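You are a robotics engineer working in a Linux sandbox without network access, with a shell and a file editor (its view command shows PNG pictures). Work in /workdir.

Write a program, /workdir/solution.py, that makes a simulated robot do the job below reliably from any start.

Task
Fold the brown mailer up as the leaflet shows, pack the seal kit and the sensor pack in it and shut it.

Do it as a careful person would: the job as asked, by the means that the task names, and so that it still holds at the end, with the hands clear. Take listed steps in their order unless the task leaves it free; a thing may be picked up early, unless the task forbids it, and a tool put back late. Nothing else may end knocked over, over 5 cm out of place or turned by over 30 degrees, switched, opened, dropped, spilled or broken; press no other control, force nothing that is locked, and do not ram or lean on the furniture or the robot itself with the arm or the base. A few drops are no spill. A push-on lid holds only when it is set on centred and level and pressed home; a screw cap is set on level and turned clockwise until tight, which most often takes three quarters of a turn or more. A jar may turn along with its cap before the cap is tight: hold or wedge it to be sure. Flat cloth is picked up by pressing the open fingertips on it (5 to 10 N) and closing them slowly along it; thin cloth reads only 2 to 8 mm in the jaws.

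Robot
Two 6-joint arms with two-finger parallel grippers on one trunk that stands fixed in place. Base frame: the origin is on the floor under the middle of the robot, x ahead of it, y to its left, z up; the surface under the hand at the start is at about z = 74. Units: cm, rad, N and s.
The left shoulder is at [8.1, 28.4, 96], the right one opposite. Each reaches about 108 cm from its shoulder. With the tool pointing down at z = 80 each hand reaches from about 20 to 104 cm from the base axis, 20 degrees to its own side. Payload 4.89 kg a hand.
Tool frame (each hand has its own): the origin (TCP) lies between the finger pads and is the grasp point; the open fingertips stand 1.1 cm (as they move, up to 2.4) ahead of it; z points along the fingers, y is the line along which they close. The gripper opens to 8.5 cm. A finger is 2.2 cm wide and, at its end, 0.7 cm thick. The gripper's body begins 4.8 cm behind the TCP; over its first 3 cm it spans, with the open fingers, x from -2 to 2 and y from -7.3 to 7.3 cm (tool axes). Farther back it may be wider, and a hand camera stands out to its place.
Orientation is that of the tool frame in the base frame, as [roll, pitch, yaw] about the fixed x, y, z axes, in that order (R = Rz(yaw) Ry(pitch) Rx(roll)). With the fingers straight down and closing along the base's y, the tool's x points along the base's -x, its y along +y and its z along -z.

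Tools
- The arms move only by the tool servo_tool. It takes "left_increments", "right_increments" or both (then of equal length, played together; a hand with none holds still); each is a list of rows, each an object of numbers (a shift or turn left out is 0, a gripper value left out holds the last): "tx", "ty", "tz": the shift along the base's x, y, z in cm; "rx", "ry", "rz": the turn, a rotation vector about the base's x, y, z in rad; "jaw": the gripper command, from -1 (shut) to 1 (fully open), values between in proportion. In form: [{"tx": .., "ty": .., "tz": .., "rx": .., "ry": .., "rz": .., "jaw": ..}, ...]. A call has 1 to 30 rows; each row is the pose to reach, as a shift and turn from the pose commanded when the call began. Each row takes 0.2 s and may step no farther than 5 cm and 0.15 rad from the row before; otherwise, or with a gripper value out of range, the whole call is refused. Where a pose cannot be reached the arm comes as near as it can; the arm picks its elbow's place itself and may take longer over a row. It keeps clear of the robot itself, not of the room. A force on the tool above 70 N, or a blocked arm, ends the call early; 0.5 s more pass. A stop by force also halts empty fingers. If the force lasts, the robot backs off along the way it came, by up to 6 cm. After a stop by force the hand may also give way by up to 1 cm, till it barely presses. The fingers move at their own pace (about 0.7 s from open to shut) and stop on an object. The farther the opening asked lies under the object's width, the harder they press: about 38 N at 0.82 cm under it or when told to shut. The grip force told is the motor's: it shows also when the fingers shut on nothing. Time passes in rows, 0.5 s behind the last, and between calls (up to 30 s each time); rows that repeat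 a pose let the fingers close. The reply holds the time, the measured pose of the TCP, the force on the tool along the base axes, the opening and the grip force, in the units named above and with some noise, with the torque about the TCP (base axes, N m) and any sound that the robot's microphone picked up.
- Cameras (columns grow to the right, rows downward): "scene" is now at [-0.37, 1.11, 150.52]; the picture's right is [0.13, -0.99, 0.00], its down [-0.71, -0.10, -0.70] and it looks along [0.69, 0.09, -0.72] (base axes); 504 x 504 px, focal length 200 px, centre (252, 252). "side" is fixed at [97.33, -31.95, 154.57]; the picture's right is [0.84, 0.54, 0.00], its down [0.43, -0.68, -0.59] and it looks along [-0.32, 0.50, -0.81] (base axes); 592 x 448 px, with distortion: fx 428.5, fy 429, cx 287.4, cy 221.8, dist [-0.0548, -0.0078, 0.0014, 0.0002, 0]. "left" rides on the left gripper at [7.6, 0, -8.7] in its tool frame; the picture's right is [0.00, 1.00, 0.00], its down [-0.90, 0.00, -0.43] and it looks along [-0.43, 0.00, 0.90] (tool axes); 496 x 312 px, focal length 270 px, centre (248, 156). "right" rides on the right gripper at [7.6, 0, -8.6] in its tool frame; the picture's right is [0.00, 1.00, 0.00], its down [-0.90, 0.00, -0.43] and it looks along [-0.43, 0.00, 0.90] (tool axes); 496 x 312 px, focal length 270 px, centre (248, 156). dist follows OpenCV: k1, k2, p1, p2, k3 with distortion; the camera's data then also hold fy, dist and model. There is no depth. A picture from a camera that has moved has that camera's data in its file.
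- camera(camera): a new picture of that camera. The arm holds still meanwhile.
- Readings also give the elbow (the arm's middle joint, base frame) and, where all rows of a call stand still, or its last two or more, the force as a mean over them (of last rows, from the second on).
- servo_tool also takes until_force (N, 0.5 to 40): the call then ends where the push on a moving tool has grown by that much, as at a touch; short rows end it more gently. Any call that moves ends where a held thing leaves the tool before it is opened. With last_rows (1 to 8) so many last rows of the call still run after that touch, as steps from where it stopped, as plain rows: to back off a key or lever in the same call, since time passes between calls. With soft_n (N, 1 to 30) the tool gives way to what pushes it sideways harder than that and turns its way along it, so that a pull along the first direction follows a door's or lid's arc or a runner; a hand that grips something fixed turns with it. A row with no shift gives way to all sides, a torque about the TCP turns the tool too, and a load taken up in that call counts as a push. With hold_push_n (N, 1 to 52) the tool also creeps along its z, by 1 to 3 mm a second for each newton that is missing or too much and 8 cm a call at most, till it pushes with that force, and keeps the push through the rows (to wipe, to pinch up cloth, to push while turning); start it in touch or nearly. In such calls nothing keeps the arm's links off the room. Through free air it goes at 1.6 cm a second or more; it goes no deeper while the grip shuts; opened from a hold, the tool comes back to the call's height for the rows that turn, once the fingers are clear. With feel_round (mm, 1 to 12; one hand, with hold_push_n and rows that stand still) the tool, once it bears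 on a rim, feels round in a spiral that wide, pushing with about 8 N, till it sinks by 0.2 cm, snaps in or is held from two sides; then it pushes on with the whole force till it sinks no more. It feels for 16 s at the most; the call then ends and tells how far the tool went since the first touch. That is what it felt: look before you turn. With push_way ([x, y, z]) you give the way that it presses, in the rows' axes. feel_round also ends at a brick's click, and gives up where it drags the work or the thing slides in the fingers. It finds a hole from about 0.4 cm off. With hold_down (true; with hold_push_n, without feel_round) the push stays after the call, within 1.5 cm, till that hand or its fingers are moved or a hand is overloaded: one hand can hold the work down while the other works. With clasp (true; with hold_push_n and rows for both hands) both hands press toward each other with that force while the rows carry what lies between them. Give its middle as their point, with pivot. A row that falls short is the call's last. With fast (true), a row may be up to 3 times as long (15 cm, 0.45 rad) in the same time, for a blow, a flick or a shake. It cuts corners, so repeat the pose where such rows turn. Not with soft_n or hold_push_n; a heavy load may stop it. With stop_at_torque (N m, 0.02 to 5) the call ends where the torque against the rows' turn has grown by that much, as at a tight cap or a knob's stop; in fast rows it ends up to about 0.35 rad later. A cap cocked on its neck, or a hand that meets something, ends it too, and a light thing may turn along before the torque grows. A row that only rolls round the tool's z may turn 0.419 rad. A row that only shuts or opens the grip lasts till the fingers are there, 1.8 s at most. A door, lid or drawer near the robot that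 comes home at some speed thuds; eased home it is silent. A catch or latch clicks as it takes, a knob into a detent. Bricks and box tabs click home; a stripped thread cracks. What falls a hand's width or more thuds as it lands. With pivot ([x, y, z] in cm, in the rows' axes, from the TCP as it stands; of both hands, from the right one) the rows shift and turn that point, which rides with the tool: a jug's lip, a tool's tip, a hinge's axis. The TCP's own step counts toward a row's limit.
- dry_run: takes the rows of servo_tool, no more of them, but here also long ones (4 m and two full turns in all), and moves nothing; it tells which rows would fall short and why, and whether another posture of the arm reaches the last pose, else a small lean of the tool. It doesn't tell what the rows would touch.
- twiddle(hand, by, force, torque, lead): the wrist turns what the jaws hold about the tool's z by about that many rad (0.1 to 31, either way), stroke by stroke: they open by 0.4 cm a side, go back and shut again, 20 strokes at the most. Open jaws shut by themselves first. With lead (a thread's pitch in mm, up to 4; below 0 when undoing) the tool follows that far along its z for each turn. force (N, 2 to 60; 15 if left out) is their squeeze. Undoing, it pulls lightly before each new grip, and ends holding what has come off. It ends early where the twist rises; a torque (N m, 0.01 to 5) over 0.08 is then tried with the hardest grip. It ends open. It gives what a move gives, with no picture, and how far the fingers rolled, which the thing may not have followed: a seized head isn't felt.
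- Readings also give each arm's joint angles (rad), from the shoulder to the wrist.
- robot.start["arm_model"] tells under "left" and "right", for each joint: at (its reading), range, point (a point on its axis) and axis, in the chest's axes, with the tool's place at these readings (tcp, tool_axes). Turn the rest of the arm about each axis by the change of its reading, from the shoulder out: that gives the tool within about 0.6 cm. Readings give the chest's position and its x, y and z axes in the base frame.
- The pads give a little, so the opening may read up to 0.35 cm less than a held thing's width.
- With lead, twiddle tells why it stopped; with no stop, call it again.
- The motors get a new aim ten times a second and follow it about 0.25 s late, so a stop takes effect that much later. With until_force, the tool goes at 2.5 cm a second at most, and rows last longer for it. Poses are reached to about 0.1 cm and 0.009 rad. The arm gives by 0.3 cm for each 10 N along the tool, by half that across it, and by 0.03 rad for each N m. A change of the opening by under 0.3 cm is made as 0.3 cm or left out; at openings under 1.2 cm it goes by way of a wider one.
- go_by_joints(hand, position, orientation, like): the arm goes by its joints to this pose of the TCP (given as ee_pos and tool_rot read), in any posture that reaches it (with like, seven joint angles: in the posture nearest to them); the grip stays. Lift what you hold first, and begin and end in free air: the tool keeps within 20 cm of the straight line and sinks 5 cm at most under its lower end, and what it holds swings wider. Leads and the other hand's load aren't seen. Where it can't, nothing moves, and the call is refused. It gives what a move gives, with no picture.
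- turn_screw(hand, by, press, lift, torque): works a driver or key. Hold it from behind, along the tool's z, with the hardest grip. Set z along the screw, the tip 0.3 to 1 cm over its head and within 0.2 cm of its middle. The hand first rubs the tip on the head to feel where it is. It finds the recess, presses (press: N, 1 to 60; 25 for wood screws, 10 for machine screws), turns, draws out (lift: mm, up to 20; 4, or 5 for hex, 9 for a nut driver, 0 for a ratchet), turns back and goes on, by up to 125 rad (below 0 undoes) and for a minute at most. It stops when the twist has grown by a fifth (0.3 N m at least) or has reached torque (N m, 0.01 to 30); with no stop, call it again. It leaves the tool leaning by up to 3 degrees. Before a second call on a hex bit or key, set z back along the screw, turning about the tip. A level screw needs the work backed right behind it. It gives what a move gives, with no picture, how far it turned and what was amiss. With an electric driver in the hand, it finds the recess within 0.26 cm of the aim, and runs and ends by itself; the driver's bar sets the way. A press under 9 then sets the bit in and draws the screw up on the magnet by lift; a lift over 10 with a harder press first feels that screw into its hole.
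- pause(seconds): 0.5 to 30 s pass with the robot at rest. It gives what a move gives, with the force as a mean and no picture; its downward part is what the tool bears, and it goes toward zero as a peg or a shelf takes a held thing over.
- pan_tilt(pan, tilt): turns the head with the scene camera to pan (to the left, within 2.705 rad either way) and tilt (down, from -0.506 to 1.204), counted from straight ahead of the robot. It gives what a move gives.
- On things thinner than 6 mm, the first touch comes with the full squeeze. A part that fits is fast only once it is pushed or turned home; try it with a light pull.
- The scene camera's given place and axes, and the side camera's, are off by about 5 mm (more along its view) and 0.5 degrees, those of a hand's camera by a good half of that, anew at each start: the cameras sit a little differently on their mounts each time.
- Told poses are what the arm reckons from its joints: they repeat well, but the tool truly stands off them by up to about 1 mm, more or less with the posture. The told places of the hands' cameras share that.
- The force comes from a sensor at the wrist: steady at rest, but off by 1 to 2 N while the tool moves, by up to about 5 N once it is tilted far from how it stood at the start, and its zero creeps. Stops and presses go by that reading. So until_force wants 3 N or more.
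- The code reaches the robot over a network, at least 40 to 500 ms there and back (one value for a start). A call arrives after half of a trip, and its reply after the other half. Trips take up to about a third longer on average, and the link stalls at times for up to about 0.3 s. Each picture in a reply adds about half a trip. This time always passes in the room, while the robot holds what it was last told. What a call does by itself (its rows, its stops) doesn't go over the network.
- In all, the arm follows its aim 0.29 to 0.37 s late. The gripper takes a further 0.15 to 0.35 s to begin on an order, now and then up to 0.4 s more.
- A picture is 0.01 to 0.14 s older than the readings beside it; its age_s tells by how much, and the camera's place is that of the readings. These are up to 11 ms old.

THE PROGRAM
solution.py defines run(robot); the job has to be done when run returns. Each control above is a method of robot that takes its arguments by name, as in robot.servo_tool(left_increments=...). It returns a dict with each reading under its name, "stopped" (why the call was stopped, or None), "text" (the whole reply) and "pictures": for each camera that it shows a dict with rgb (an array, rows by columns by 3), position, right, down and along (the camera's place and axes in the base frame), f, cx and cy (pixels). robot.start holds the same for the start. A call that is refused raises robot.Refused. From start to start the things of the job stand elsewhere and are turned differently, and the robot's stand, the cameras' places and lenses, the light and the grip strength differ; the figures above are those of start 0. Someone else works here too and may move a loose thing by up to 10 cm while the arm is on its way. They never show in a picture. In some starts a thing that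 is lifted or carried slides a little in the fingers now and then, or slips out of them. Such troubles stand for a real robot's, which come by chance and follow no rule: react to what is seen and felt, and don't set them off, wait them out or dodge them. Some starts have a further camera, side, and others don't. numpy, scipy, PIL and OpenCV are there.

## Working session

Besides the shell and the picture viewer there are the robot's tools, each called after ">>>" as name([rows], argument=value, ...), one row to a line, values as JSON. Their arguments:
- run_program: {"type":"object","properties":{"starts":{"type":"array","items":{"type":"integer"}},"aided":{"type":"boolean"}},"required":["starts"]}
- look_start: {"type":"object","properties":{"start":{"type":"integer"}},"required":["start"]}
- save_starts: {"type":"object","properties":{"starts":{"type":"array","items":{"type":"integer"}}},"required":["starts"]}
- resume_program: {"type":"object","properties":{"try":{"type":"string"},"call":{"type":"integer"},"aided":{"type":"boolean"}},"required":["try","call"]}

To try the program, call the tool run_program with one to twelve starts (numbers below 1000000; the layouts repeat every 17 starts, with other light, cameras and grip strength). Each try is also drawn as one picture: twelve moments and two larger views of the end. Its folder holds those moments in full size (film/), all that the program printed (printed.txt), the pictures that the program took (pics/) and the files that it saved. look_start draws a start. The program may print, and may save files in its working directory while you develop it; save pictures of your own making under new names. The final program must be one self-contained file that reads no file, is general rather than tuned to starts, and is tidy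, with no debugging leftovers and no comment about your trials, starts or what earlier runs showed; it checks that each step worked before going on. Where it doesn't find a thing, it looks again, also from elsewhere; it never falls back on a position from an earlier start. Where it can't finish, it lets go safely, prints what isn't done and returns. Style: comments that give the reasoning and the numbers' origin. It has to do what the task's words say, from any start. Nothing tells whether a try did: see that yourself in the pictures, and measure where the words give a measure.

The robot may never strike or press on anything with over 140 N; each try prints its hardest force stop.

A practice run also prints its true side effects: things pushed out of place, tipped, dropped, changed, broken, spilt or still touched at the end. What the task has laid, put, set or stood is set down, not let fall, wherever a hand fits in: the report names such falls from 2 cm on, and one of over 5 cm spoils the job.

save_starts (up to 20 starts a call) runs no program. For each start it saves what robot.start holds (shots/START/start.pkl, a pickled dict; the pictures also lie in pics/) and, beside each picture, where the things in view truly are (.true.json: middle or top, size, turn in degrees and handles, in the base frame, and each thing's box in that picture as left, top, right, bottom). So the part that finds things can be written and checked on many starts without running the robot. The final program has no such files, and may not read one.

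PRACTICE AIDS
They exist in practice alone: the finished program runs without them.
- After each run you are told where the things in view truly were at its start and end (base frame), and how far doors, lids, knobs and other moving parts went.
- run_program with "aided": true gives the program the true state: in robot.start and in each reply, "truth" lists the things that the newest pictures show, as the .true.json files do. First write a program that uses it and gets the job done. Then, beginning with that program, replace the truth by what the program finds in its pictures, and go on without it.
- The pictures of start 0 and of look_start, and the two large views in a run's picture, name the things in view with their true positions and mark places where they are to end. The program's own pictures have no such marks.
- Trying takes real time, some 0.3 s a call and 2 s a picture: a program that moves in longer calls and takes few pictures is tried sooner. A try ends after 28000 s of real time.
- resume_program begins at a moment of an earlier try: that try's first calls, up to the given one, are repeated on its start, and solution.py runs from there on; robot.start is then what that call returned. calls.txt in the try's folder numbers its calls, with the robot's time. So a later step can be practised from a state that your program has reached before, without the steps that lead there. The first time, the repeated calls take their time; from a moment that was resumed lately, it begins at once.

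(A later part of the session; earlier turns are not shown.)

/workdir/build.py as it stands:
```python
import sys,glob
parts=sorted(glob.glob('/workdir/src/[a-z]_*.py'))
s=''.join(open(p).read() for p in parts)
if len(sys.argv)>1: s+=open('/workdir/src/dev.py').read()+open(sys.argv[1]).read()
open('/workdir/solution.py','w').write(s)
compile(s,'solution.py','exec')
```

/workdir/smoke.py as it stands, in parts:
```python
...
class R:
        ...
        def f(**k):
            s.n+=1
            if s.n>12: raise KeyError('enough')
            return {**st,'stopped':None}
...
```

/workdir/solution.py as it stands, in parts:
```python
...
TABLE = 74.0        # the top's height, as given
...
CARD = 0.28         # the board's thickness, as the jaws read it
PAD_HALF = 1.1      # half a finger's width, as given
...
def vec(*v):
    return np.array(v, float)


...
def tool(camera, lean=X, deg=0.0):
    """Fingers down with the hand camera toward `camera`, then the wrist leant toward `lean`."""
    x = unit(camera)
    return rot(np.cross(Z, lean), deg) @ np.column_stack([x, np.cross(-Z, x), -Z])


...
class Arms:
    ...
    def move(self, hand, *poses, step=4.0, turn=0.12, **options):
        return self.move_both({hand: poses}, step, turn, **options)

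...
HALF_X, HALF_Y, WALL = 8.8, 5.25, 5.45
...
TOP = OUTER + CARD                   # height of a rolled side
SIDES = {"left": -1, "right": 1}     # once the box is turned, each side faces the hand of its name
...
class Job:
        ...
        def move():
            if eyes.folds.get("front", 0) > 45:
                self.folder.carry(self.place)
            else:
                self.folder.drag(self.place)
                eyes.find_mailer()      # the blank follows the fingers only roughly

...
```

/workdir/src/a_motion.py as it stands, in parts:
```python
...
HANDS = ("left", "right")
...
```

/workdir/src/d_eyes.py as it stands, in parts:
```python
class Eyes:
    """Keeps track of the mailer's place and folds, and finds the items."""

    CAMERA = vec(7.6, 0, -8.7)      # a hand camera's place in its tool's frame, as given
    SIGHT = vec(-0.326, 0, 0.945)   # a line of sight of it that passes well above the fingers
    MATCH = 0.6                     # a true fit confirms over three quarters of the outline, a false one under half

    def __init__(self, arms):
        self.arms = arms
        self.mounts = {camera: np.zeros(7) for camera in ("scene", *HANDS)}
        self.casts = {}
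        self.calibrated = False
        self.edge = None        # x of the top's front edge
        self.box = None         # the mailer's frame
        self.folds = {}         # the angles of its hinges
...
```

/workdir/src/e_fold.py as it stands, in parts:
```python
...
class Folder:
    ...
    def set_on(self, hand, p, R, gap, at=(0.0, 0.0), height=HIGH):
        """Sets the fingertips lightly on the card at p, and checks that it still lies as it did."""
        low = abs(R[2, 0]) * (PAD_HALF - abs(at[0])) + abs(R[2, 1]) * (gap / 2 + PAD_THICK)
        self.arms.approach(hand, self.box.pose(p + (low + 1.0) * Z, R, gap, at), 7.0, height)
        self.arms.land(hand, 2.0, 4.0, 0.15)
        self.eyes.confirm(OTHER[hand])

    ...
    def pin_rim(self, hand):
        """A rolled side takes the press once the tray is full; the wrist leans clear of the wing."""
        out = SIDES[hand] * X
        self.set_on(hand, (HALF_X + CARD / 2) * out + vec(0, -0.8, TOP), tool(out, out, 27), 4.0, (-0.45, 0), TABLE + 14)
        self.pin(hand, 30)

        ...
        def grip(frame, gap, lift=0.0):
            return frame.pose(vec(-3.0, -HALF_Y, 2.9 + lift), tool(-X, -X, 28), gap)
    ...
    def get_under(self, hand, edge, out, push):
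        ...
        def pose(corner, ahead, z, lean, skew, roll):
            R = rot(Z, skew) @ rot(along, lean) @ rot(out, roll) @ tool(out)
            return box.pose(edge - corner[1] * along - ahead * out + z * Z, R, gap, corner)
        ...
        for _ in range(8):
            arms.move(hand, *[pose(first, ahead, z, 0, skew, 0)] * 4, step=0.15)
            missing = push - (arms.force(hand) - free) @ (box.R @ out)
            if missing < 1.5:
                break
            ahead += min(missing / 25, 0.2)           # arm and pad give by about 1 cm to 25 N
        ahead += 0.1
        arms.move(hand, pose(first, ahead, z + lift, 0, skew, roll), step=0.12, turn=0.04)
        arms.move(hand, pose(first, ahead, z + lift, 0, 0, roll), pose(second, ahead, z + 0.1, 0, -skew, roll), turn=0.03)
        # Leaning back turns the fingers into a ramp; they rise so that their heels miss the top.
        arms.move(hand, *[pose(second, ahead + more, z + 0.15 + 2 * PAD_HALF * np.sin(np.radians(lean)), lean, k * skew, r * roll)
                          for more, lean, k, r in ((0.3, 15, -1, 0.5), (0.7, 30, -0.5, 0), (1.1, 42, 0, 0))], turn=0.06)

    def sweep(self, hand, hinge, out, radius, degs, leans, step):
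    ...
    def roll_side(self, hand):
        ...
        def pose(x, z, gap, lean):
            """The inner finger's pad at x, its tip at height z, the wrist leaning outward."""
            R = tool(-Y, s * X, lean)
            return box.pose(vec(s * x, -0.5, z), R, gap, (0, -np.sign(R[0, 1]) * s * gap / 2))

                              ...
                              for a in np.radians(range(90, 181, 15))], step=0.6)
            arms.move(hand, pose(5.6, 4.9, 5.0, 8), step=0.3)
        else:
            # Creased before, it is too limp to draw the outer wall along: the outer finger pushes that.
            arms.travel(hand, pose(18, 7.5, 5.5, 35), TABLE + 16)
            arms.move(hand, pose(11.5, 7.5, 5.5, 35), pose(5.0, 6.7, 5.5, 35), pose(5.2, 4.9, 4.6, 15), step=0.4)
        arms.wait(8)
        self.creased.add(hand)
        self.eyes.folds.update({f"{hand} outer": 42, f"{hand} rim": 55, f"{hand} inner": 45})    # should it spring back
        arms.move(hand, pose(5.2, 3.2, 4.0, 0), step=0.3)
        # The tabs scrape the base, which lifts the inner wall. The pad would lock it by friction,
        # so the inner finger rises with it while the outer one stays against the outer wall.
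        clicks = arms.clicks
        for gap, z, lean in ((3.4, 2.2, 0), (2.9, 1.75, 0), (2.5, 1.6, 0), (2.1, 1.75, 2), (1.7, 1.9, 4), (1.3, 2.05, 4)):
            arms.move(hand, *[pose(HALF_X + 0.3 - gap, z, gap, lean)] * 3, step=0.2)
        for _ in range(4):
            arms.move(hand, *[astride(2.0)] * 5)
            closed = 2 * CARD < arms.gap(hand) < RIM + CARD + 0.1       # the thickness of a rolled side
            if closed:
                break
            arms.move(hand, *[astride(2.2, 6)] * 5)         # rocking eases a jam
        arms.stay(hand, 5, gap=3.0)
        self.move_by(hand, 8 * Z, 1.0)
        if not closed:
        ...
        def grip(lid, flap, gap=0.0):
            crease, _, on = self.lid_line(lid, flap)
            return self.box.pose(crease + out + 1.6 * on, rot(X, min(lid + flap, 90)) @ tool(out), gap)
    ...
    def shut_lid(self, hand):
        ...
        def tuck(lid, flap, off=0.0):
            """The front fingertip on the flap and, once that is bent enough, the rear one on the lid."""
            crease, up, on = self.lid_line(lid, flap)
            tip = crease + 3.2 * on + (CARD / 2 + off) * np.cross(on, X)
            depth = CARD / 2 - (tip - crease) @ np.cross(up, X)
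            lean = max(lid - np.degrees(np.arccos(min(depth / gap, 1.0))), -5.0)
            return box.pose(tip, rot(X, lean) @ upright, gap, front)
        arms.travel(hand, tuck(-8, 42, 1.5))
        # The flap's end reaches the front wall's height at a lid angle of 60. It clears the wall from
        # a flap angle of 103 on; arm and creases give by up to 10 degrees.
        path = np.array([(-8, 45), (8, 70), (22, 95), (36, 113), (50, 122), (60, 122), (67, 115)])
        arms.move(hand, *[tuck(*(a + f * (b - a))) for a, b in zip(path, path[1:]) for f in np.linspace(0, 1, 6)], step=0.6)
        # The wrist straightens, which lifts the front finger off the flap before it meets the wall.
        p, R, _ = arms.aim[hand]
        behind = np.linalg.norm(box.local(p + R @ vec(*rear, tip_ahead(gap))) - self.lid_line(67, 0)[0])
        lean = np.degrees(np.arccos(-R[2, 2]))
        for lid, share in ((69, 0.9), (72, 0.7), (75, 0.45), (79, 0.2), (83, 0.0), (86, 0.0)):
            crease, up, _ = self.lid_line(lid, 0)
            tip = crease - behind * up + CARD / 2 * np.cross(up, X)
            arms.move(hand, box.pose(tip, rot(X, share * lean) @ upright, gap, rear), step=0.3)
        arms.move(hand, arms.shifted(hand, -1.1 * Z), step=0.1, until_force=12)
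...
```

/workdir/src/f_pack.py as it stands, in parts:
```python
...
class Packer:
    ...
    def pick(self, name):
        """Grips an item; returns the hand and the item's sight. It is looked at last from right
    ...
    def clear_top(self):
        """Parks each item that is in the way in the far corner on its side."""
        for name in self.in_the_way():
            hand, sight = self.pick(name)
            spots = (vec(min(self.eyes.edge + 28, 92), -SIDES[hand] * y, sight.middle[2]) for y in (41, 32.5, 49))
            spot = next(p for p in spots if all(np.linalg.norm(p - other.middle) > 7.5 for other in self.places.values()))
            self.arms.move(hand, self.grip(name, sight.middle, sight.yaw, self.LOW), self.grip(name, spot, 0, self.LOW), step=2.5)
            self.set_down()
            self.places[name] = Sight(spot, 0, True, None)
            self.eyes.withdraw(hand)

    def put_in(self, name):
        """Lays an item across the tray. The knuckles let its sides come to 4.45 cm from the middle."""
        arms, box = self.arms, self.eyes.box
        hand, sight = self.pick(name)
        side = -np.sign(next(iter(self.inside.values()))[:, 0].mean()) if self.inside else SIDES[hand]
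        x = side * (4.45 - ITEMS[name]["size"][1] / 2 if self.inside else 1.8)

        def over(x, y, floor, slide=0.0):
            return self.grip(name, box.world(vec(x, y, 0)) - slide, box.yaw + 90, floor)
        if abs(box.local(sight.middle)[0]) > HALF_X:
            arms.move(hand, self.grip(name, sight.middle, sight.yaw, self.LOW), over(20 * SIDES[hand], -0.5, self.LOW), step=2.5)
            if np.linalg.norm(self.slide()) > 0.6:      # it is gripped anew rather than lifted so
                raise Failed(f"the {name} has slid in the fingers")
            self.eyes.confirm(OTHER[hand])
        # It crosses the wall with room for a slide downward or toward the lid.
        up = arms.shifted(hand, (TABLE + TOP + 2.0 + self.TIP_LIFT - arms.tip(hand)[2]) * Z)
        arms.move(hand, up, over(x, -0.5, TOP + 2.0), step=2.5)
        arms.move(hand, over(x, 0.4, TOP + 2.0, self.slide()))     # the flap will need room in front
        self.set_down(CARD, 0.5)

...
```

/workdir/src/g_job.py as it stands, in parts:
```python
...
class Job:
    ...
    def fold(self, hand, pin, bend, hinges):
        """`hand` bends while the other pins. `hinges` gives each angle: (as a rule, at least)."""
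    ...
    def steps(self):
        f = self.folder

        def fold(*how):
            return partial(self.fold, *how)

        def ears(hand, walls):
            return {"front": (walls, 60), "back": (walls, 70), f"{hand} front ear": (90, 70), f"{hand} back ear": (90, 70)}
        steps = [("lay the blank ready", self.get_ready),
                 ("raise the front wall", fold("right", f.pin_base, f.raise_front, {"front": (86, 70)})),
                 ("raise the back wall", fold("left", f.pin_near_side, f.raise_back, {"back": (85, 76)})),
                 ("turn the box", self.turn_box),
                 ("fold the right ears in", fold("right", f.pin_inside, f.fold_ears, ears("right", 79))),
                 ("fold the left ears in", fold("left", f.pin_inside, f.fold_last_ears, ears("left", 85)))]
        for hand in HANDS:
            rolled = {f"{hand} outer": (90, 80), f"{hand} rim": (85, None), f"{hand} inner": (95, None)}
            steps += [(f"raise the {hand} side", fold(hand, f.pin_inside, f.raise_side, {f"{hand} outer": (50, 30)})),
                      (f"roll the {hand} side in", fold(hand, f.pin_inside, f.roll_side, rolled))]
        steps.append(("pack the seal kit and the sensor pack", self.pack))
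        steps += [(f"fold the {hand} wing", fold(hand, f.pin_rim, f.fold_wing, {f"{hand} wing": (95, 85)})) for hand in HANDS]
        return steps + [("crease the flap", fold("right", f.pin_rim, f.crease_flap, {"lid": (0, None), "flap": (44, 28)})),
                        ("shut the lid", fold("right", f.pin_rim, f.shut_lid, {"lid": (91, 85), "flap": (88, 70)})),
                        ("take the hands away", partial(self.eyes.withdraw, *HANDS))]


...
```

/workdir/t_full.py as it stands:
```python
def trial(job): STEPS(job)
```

```bash
cd /workdir && grep -vE ' \. |ITEM|JUMP|SLIDE' runs/038_start13/log.txt | sed -E 's/ (F[0-9]+ B[0-9]+) .*/ \1/' | cut -c1-130 | tail -n +8
```

```text
55 FIT confirm t119 [64.4 -3.3] 5.3 q0.97 err [-0.09 -0.08] 0.0 
63 search 0.95
63 FIT find_mailer t135 [62.7 -4.7] 0.4 q0.95 err [-0.62 -0.63] -0.3 
66 SEEN t140 [63.3 -4.3] 0.7 q0.98 err [-0.03 -0.16] 0.1 
80 FIT calibrate t179 [63.3 -4.2] 0.5 q0.95 err [ 0.04 -0.08] -0.1 
83 SEEN t182 [63.3 -4.2] 0.5 q0.97 err [ 0.03 -0.07] -0.1 
83 == lay the blank ready M[-0.   0.1] 0 
88 FIT confirm t196 [63.4 -4.2] 0.5 q0.97 err [ 0.05 -0.05] -0.1 
94 ## MOVED M[ 3.2 -5.9] 5 
99 FIT confirm t225 [62.9 -4.8] 1.6 q0.05 err [-3.15  5.51] -3.9 
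An attempt failed: the mailer has moved.
105 SEEN t235 [59.7 -4. ] 0.8 q0.13 err [-6.32  6.64] -4.8 F14/0
108 search 0.95
108 FIT find_mailer t242 [ 66.  -10.6] 5.5 q0.98 err [-0.62 -0.54] -0.3 
111 SEEN t246 [ 66.6 -10.1] 5.3 q0.97 err [-0.   -0.07] -0.3 F0/0
116 FIT confirm t260 [ 66.6 -10.1] 5.3 q0.98 err [ 0.  -0.1] -0.2 
124 search 0.95
124 FIT find_mailer t278 [62.9 -5.9] -0.6 q0.94 err [-0.64 -0.64] -0.6 
127 SEEN t282 [63.5 -5.4] -0.5 q0.98 err [ 0.01 -0.08] -0.3 
132 FIT confirm t295 [63.5 -5.3] -0.5 q0.96 err [ 0.03 -0.01] -0.1 
154 SEEN t367 [63.6 -5.4] -0.6 q0.96 err [-0.02  0.01] -0.1 F82/85
154 == raise the front wall M[ 0. -0.] 1 F85 lfe-8 rfe-8
162 ## MOVED M[2.9 8. ] -10 F86 lfe-8 rfe-8
167 FIT confirm t408 [61.9 -1.8] -11.5 q0.10 err [-3.8  -5.23] -0.8 
An attempt failed: the mailer has moved.
173 SEEN t418 [65.7 -4.2] -4.1 q0.11 err [ 0.38 -6.86] 6.8 B12/0
176 search 0.94
176 FIT find_mailer t425 [66.2  2.3] -10.5 q0.96 err [-0.33 -0.41] 0.6 
179 SEEN t429 [66.6  2.6] -10.9 q0.97 err [0.04 0.04] -0.0 B0/0
189 SEEN t456 [62.9 -3.9] -0.1 q0.96 err [-0.06  0.05] -0.1 
194 FIT confirm t470 [63. -4.] -0.1 q0.96 err [-0.    0.01] -0.4 
219 SEEN t560 [63. -4.] -0.3 q0.94 err [-0.03  0.11] -0.3 B86/85
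219 == raise the back wall M[ 0.  -0.1] 0 F85 B85
229 SEEN t589 [56.7 -2.9] -90.2 q0.85 err [0.03 0.06] -0.2 B82/82
229 == turn the box M[-0.  -0.1] 0 F86 B82
237 ## MOVED M[-7.2  6. ] 12 F86 B81
An attempt failed: something is in the left hand's way.
245 SEEN t631 [62.9  4. ] -78.6 q0.90 err [0.08 0.06] -0.2 F94/85 B68/81 rfe60/-8 rbe-2/-7
255 SEEN t659 [56.6 -2.7] -90.1 q0.85 err [ 0.05 -0.02] -0.1 B80/80
260 FIT confirm t672 [56.6 -2.7] -90.1 q0.91 err [-0.01  0.01] -0.2 
278 SEEN t752 [56.5 -2.8] -90.1 q0.95 err [-0.05  0.01] -0.1 F76/79 B78/79 rfe90/92 rbe88/90
278 == fold the right ears in M[ 0. -0.] 0 F79 B79
283 FIT confirm t768 [56.4 -2.8] -90.5 q0.89 err [ 0.02 -0.05] -0.5 
311 SEEN t876 [56.5 -2.8] -90.1 q0.98 err [-0.03  0.07] -0.1 F78/86 B86/85 lfe90/90 lbe92/90
311 == fold the left ears in M[ 0.  -0.1] 0 F86 B85
316 FIT confirm t892 [56.4 -2.8] -90.2 q0.99 err [-0.02  0.04] -0.6 
336 SEEN t945 [56.4 -2.8] -90.1 q0.98 err [-0.01  0.02] -0.1 lO50/50 B86/85
336 == raise the left side M[ 0. -0.] 0 F86 B85
344 ## MOVED M[10.4  1.8] -8 F86 B83
An attempt failed: something is in the right hand's way.
352 SEEN t989 [58.9 -9. ] -99.0 q0.42 err [-4.21  0.09] -0.6 lO96/44 B82/83
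355 search 0.81
355 FIT find_mailer t996 [ 57.6 -13.8] -98.1 q0.98 err [ 0.73 -0.54] 0.3 
358 SEEN t1001 [ 58.2 -13.2] -98.4 q0.97 err [0.   0.01] -0.0 lO44/44 B84/83
368 SEEN t1028 [56.6 -2.9] -90.1 q0.98 err [-0.04  0.  ] -0.1 B82/82
373 FIT confirm t1042 [56.6 -3. ] -90.2 q0.99 err [0.06 0.01] -0.4 
392 heard click, click
400 SEEN t1110 [56.6 -2.9] -90.2 q0.96 err [-0.03  0.03] -0.7 lO90/90 B88/88
400 == roll the left side in M[ 0. -0.] 0 F88 B88
405 FIT confirm t1125 [56.6 -2.8] -90.0 q0.97 err [-0.12  0.  ] -0.4 
425 SEEN t1179 [56.6 -2.9] -90.4 q0.98 err [-0.04  0.07] -0.4 rO50/50 B88/88
425 == raise the right side M[ 0.  -0.1] 0 F88 B88
430 FIT confirm t1195 [56.5 -2.7] -90.0 q0.96 err [-0.18  0.05] -0.2 
449 heard click, click
457 SEEN t1264 [56.5 -2.8] -90.1 q0.97 err [-0.07  0.13] -0.1 rO88/90 B90/89
457 == roll the right side in M[ 0.1 -0.1] 0 F89 B89
465 ## MOVED M[-3.  8.] 10 F90 B89
474 FIT confirm t1308 [57.1 -1.2] -89.8 q0.14 err [ 0.1  -7.51] -9.6 
An attempt failed: the mailer has moved.
483 SEEN t1324 [64.6  0.2] -80.1 q0.99 err [0.03 0.14] 0.1 B90/89
489 INSIDE {}
499 SEEN t1364 [56.7 -2.9] -89.8 q0.98 err [-0.04  0.11] -0.3 B90/90
512 FIT confirm t1388 [56.7 -2.8] -90.2 q0.93 err [-0.14  0.12] -0.6 
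521 SEEN t1407 [56.7 -2.9] -89.8 q0.99 err [-0.03  0.12] -0.3 B90/90
527 INSIDE {'seal kit': (array([-4.4, -3.3]), array([0.7, 4. ]))}
534 SEEN t1440 [56.7 -2.9] -89.9 q0.98 err [-0.04  0.1 ] -0.4 B90/90
540 INSIDE {'seal kit': (array([-6.5, -3.3]), array([-1.3,  4. ]))}
549 FIT confirm t1471 [56.7 -2.9] -89.3 q0.98 err [0.01 0.05] 0.3 
558 SEEN t1491 [56.7 -2.9] -89.7 q0.98 err [-0.04  0.12] -0.2 B90/90
564 INSIDE {'seal kit': (array([-6.7, -3.3]), array([-1.6,  4. ])), 'sensor pack': (array([-0. , -3.7]), array([4.4, 4.3]))}
564 == pack the seal kit and the sensor pack M[ 0.  -0.1] -0 F90 B90
572 ## MOVED M[4.  2.9] -0 F90 B90
An attempt failed: the right hand found nothing under it.
581 SEEN t1548 [59.7 -6.8] -89.9 q0.98 err [-0.04  0.14] -0.3 lG0/1 B90/90
591 SEEN t1574 [56.7 -3. ] -90.5 q0.98 err [-0.03  0.07] -0.2 B90/90
596 FIT confirm t1589 [56.7 -3.1] -89.9 q0.93 err [-0.01  0.11] -0.4 
609 SEEN t1637 [56.6 -2.9] -88.2 q0.97 err [0.04 0.11] 0.2 lG98/97 B88/90
609 == fold the left wing M[-0.  -0.1] 0 F90 B90
614 FIT confirm t1652 [56.6 -2.8] -88.8 q0.98 err [-0.08  0.15] -0.3 
627 SEEN t1700 [56.6 -2.9] -88.9 q0.98 err [-0.05  0.03] -0.2 rG94/96 B88/89
627 == fold the right wing M[ 0.1 -0. ] -0 F90 B89
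635 ## MOVED M[-2.2  2.1] -6 F90 B89
An attempt failed: the left hand found nothing under it.
644 SEEN t1747 [58.8 -0.1] -97.0 q0.99 err [0.07 0.12] -0.6 T4/1 B88/89
654 SEEN t1774 [56.9 -2.6] -91.9 q0.97 err [-0.04  0.07] -0.3 B88/89
659 FIT confirm t1788 [56.9 -2.4] -92.3 q0.94 err [-0.2   0.12] -0.8 
674 SEEN t1826 [56.9 -2.7] -92.6 q0.99 err [0.01 0.13] -0.3 T46/45 B88/89
674 == crease the flap M[-0.  -0.1] 1 F90 B89
682 ## MOVED M[-8.5  4.9] 5 F90 B89
An attempt failed: the left hand found nothing under it.
691 SEEN t1872 [60.5 -2.3] -101.2 q0.09 err [ 7.77 -2.06] -13.6 Lid-2/-1 T60/45 B92/89
694 search 0.75
694 FIT find_mailer t1881 [61.5  5. ] -88.3 q1.00 err [ 0.6  -0.71] -0.7 
697 SEEN t1886 [62.3  5.7] -88.3 q0.99 err [-0.08  0.06] -0.6 Lid0/-1 T48/45 B88/89
707 SEEN t1914 [56.9 -2.8] -92.2 q0.99 err [-0.04  0.12] -0.3 B88/89
712 FIT confirm t1928 [56.9 -2.6] -92.4 q0.94 err [-0.19  0.13] -0.4 
732 SEEN t1991 [57.  -2.8] -92.2 q1.00 err [-0.05  0.07] -0.2 Lid92/91 T82/88 B90/91
732 == shut the lid M[ 0.1 -0.1] 0 F90 B91
733 == take the hands away M[ 0.1 -0.1] 0 F90 B91
```

```bash
cd /workdir && python3 - <<'E'
def sub(p,a,b):
    s=open(p).read(); assert a in s,a; open(p,'w').write(s.replace(a,b))
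sub('src/e_fold.py',"""        self.set_on(hand, (HALF_X + CARD / 2) * out + vec(0, -0.8, TOP), tool(out, out, 27), 4.0, (-0.45, 0), TABLE + 14)
""","""        rim = (HALF_X + CARD / 2) * out + vec(0, -0.8, TOP)
        self.set_on(hand, rim, tool(out, out, 27), 4.0, (-0.45, 0), TABLE + 14)
""")
sub('src/e_fold.py',"""        arms.move(hand, pose(first, ahead, z + lift, 0, 0, roll), pose(second, ahead, z + 0.1, 0, -skew, roll), turn=0.03)
        # Leaning back turns the fingers into a ramp; they rise so that their heels miss the top.
        arms.move(hand, *[pose(second, ahead + more, z + 0.15 + 2 * PAD_HALF * np.sin(np.radians(lean)), lean, k * skew, r * roll)
                          for more, lean, k, r in ((0.3, 15, -1, 0.5), (0.7, 30, -0.5, 0), (1.1, 42, 0, 0))], turn=0.06)
""","""        square, under = pose(first, ahead, z + lift, 0, 0, roll), pose(second, ahead, z + 0.1, 0, -skew, roll)
        arms.move(hand, square, under, turn=0.03)
        # Leaning back turns the fingers into a ramp; they rise so that their heels miss the top.
        ramp = []
        for more, lean, k, r in ((0.3, 15, -1, 0.5), (0.7, 30, -0.5, 0), (1.1, 42, 0, 0)):
            heel = 0.15 + 2 * PAD_HALF * np.sin(np.radians(lean))
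            ramp.append(pose(second, ahead + more, z + heel, lean, k * skew, r * roll))
        arms.move(hand, *ramp, turn=0.06)
""")
sub('src/e_fold.py',"""        arms.move(hand, *[tuck(*(a + f * (b - a))) for a, b in zip(path, path[1:]) for f in np.linspace(0, 1, 6)], step=0.6)
""","""        arms.move(hand, *[tuck(*at) for a, b in zip(path, path[1:]) for at in np.linspace(a, b, 6)], step=0.6)
""")
sub('src/e_fold.py',"""        self.eyes.folds.update({f"{hand} outer": 42, f"{hand} rim": 55, f"{hand} inner": 45})    # should it spring back
""","""        # Should the rest fail, the side springs back to these angles.
        self.eyes.folds.update({f"{hand} outer": 42, f"{hand} rim": 55, f"{hand} inner": 45})
""")
sub('src/e_fold.py',"""        for gap, z, lean in ((3.4, 2.2, 0), (2.9, 1.75, 0), (2.5, 1.6, 0), (2.1, 1.75, 2), (1.7, 1.9, 4), (1.3, 2.05, 4)):
""","""        for gap, z, lean in ((3.4, 2.2, 0), (2.9, 1.75, 0), (2.5, 1.6, 0),
                             (2.1, 1.75, 2), (1.7, 1.9, 4), (1.3, 2.05, 4)):
""")
sub('src/f_pack.py',"""            hand, sight = self.pick(name)
            spots = (vec(min(self.eyes.edge + 28, 92), -SIDES[hand] * y, sight.middle[2]) for y in (41, 32.5, 49))
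            spot = next(p for p in spots if all(np.linalg.norm(p - other.middle) > 7.5 for other in self.places.values()))
            self.arms.move(hand, self.grip(name, sight.middle, sight.yaw, self.LOW), self.grip(name, spot, 0, self.LOW), step=2.5)
""","""            hand, sight = self.pick(name)
            spots = (vec(min(self.eyes.edge + 28, 92), -SIDES[hand] * y, sight.middle[2]) for y in (41, 32.5, 49))
            others = [other.middle for other in self.places.values()]
            spot = next(p for p in spots if all(np.linalg.norm(p - other) > 7.5 for other in others))
            lifted = self.grip(name, sight.middle, sight.yaw, self.LOW)
            self.arms.move(hand, lifted, self.grip(name, spot, 0, self.LOW), step=2.5)
""")
sub('src/f_pack.py',"""            arms.move(hand, self.grip(name, sight.middle, sight.yaw, self.LOW), over(20 * SIDES[hand], -0.5, self.LOW), step=2.5)
""","""            lifted = self.grip(name, sight.middle, sight.yaw, self.LOW)
            arms.move(hand, lifted, over(20 * SIDES[hand], -0.5, self.LOW), step=2.5)
""")
sub('src/d_eyes.py',"""    MATCH = 0.6                     # a true fit confirms over three quarters of the outline, a false one under half
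""","""    MATCH = 0.6                     # a true fit confirms over 3/4 of the outline, a false one under 1/2
""")
E
python3 build.py; awk 'length>121{print FILENAME": "FNR": "length}' solution.py; python3 -m pyflakes solution.py 2>&1 | head; grep -n -iE 'trial|start [0-9]|run [0-9]|debug|truth' solution.py; wc -l solution.py; cp -r src src_bak4; cat smoke.py | head -30
```

```text
solution.py: 1330: 123
solution.py: 1342: 126
solution.py: 1343: 123
python3.13: No module named pyflakes
1362 solution.py
"""runs the dev build against a stub that returns a saved start with truth: catches typos in the first steps"""
import pickle,json,runpy,glob,os
st=pickle.load(open('/workdir/shots/4/start.pkl','rb'))
t=json.load(open(glob.glob('/workdir/shots/4/pics/*scene.true.json')[0])); st['truth']=t if isinstance(t,list) else t.get('things',t)
class R:
    start=st
    class Refused(Exception): pass
    n=0
    def __getattr__(s,n):
        def f(**k):
            s.n+=1
            if s.n>12: raise KeyError('enough')
            return {**st,'stopped':None}
        return f
os.chdir('/tmp'); runpy.run_path('/workdir/solution.py')['run'](R()); print(open('log.txt').read()[:1500])
```

```bash
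cd /workdir && python3 - <<'E'
def sub(p,a,b):
    s=open(p).read(); assert a in s,a; open(p,'w').write(s.replace(a,b))
sub('src/g_job.py',"""            return {"front": (walls, 60), "back": (walls, 70), f"{hand} front ear": (90, 70), f"{hand} back ear": (90, 70)}
""","""            return {"front": (walls, 60), "back": (walls, 70),
                    f"{hand} front ear": (90, 70), f"{hand} back ear": (90, 70)}
""")
sub('src/g_job.py',"""        steps += [(f"fold the {hand} wing", fold(hand, f.pin_rim, f.fold_wing, {f"{hand} wing": (95, 85)})) for hand in HANDS]
        return steps + [("crease the flap", fold("right", f.pin_rim, f.crease_flap, {"lid": (0, None), "flap": (44, 28)})),
                        ("shut the lid", fold("right", f.pin_rim, f.shut_lid, {"lid": (91, 85), "flap": (88, 70)})),
                        ("take the hands away", partial(self.eyes.withdraw, *HANDS))]
""","""        for hand in HANDS:
            steps.append((f"fold the {hand} wing", fold(hand, f.pin_rim, f.fold_wing, {f"{hand} wing": (95, 85)})))
        steps += [("crease the flap", fold("right", f.pin_rim, f.crease_flap, {"lid": (0, None), "flap": (44, 28)})),
                  ("shut the lid", fold("right", f.pin_rim, f.shut_lid, {"lid": (91, 85), "flap": (88, 70)})),
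                  ("take the hands away", partial(self.eyes.withdraw, *HANDS))]
        return steps
""")
E
python3 build.py t_full.py; python3 smoke.py | head -5
```

```text
**{h + "_increments": self.increments(h, rows) for h, rows in now.items()}, **options)
        ^^^^^^^^^^^^^^^^^^^^^^^^^^^^^^^^^^^^^^^^^^^^^^^^^^^^^^^^^^^^^^^^^^^^^^^^^^^^^^^^^^^^^^
  File "/workdir/solution.py", line 1387, in f
    r=getattr(s.r,name)(**kw)
  File "/workdir/smoke.py", line 12, in f
```

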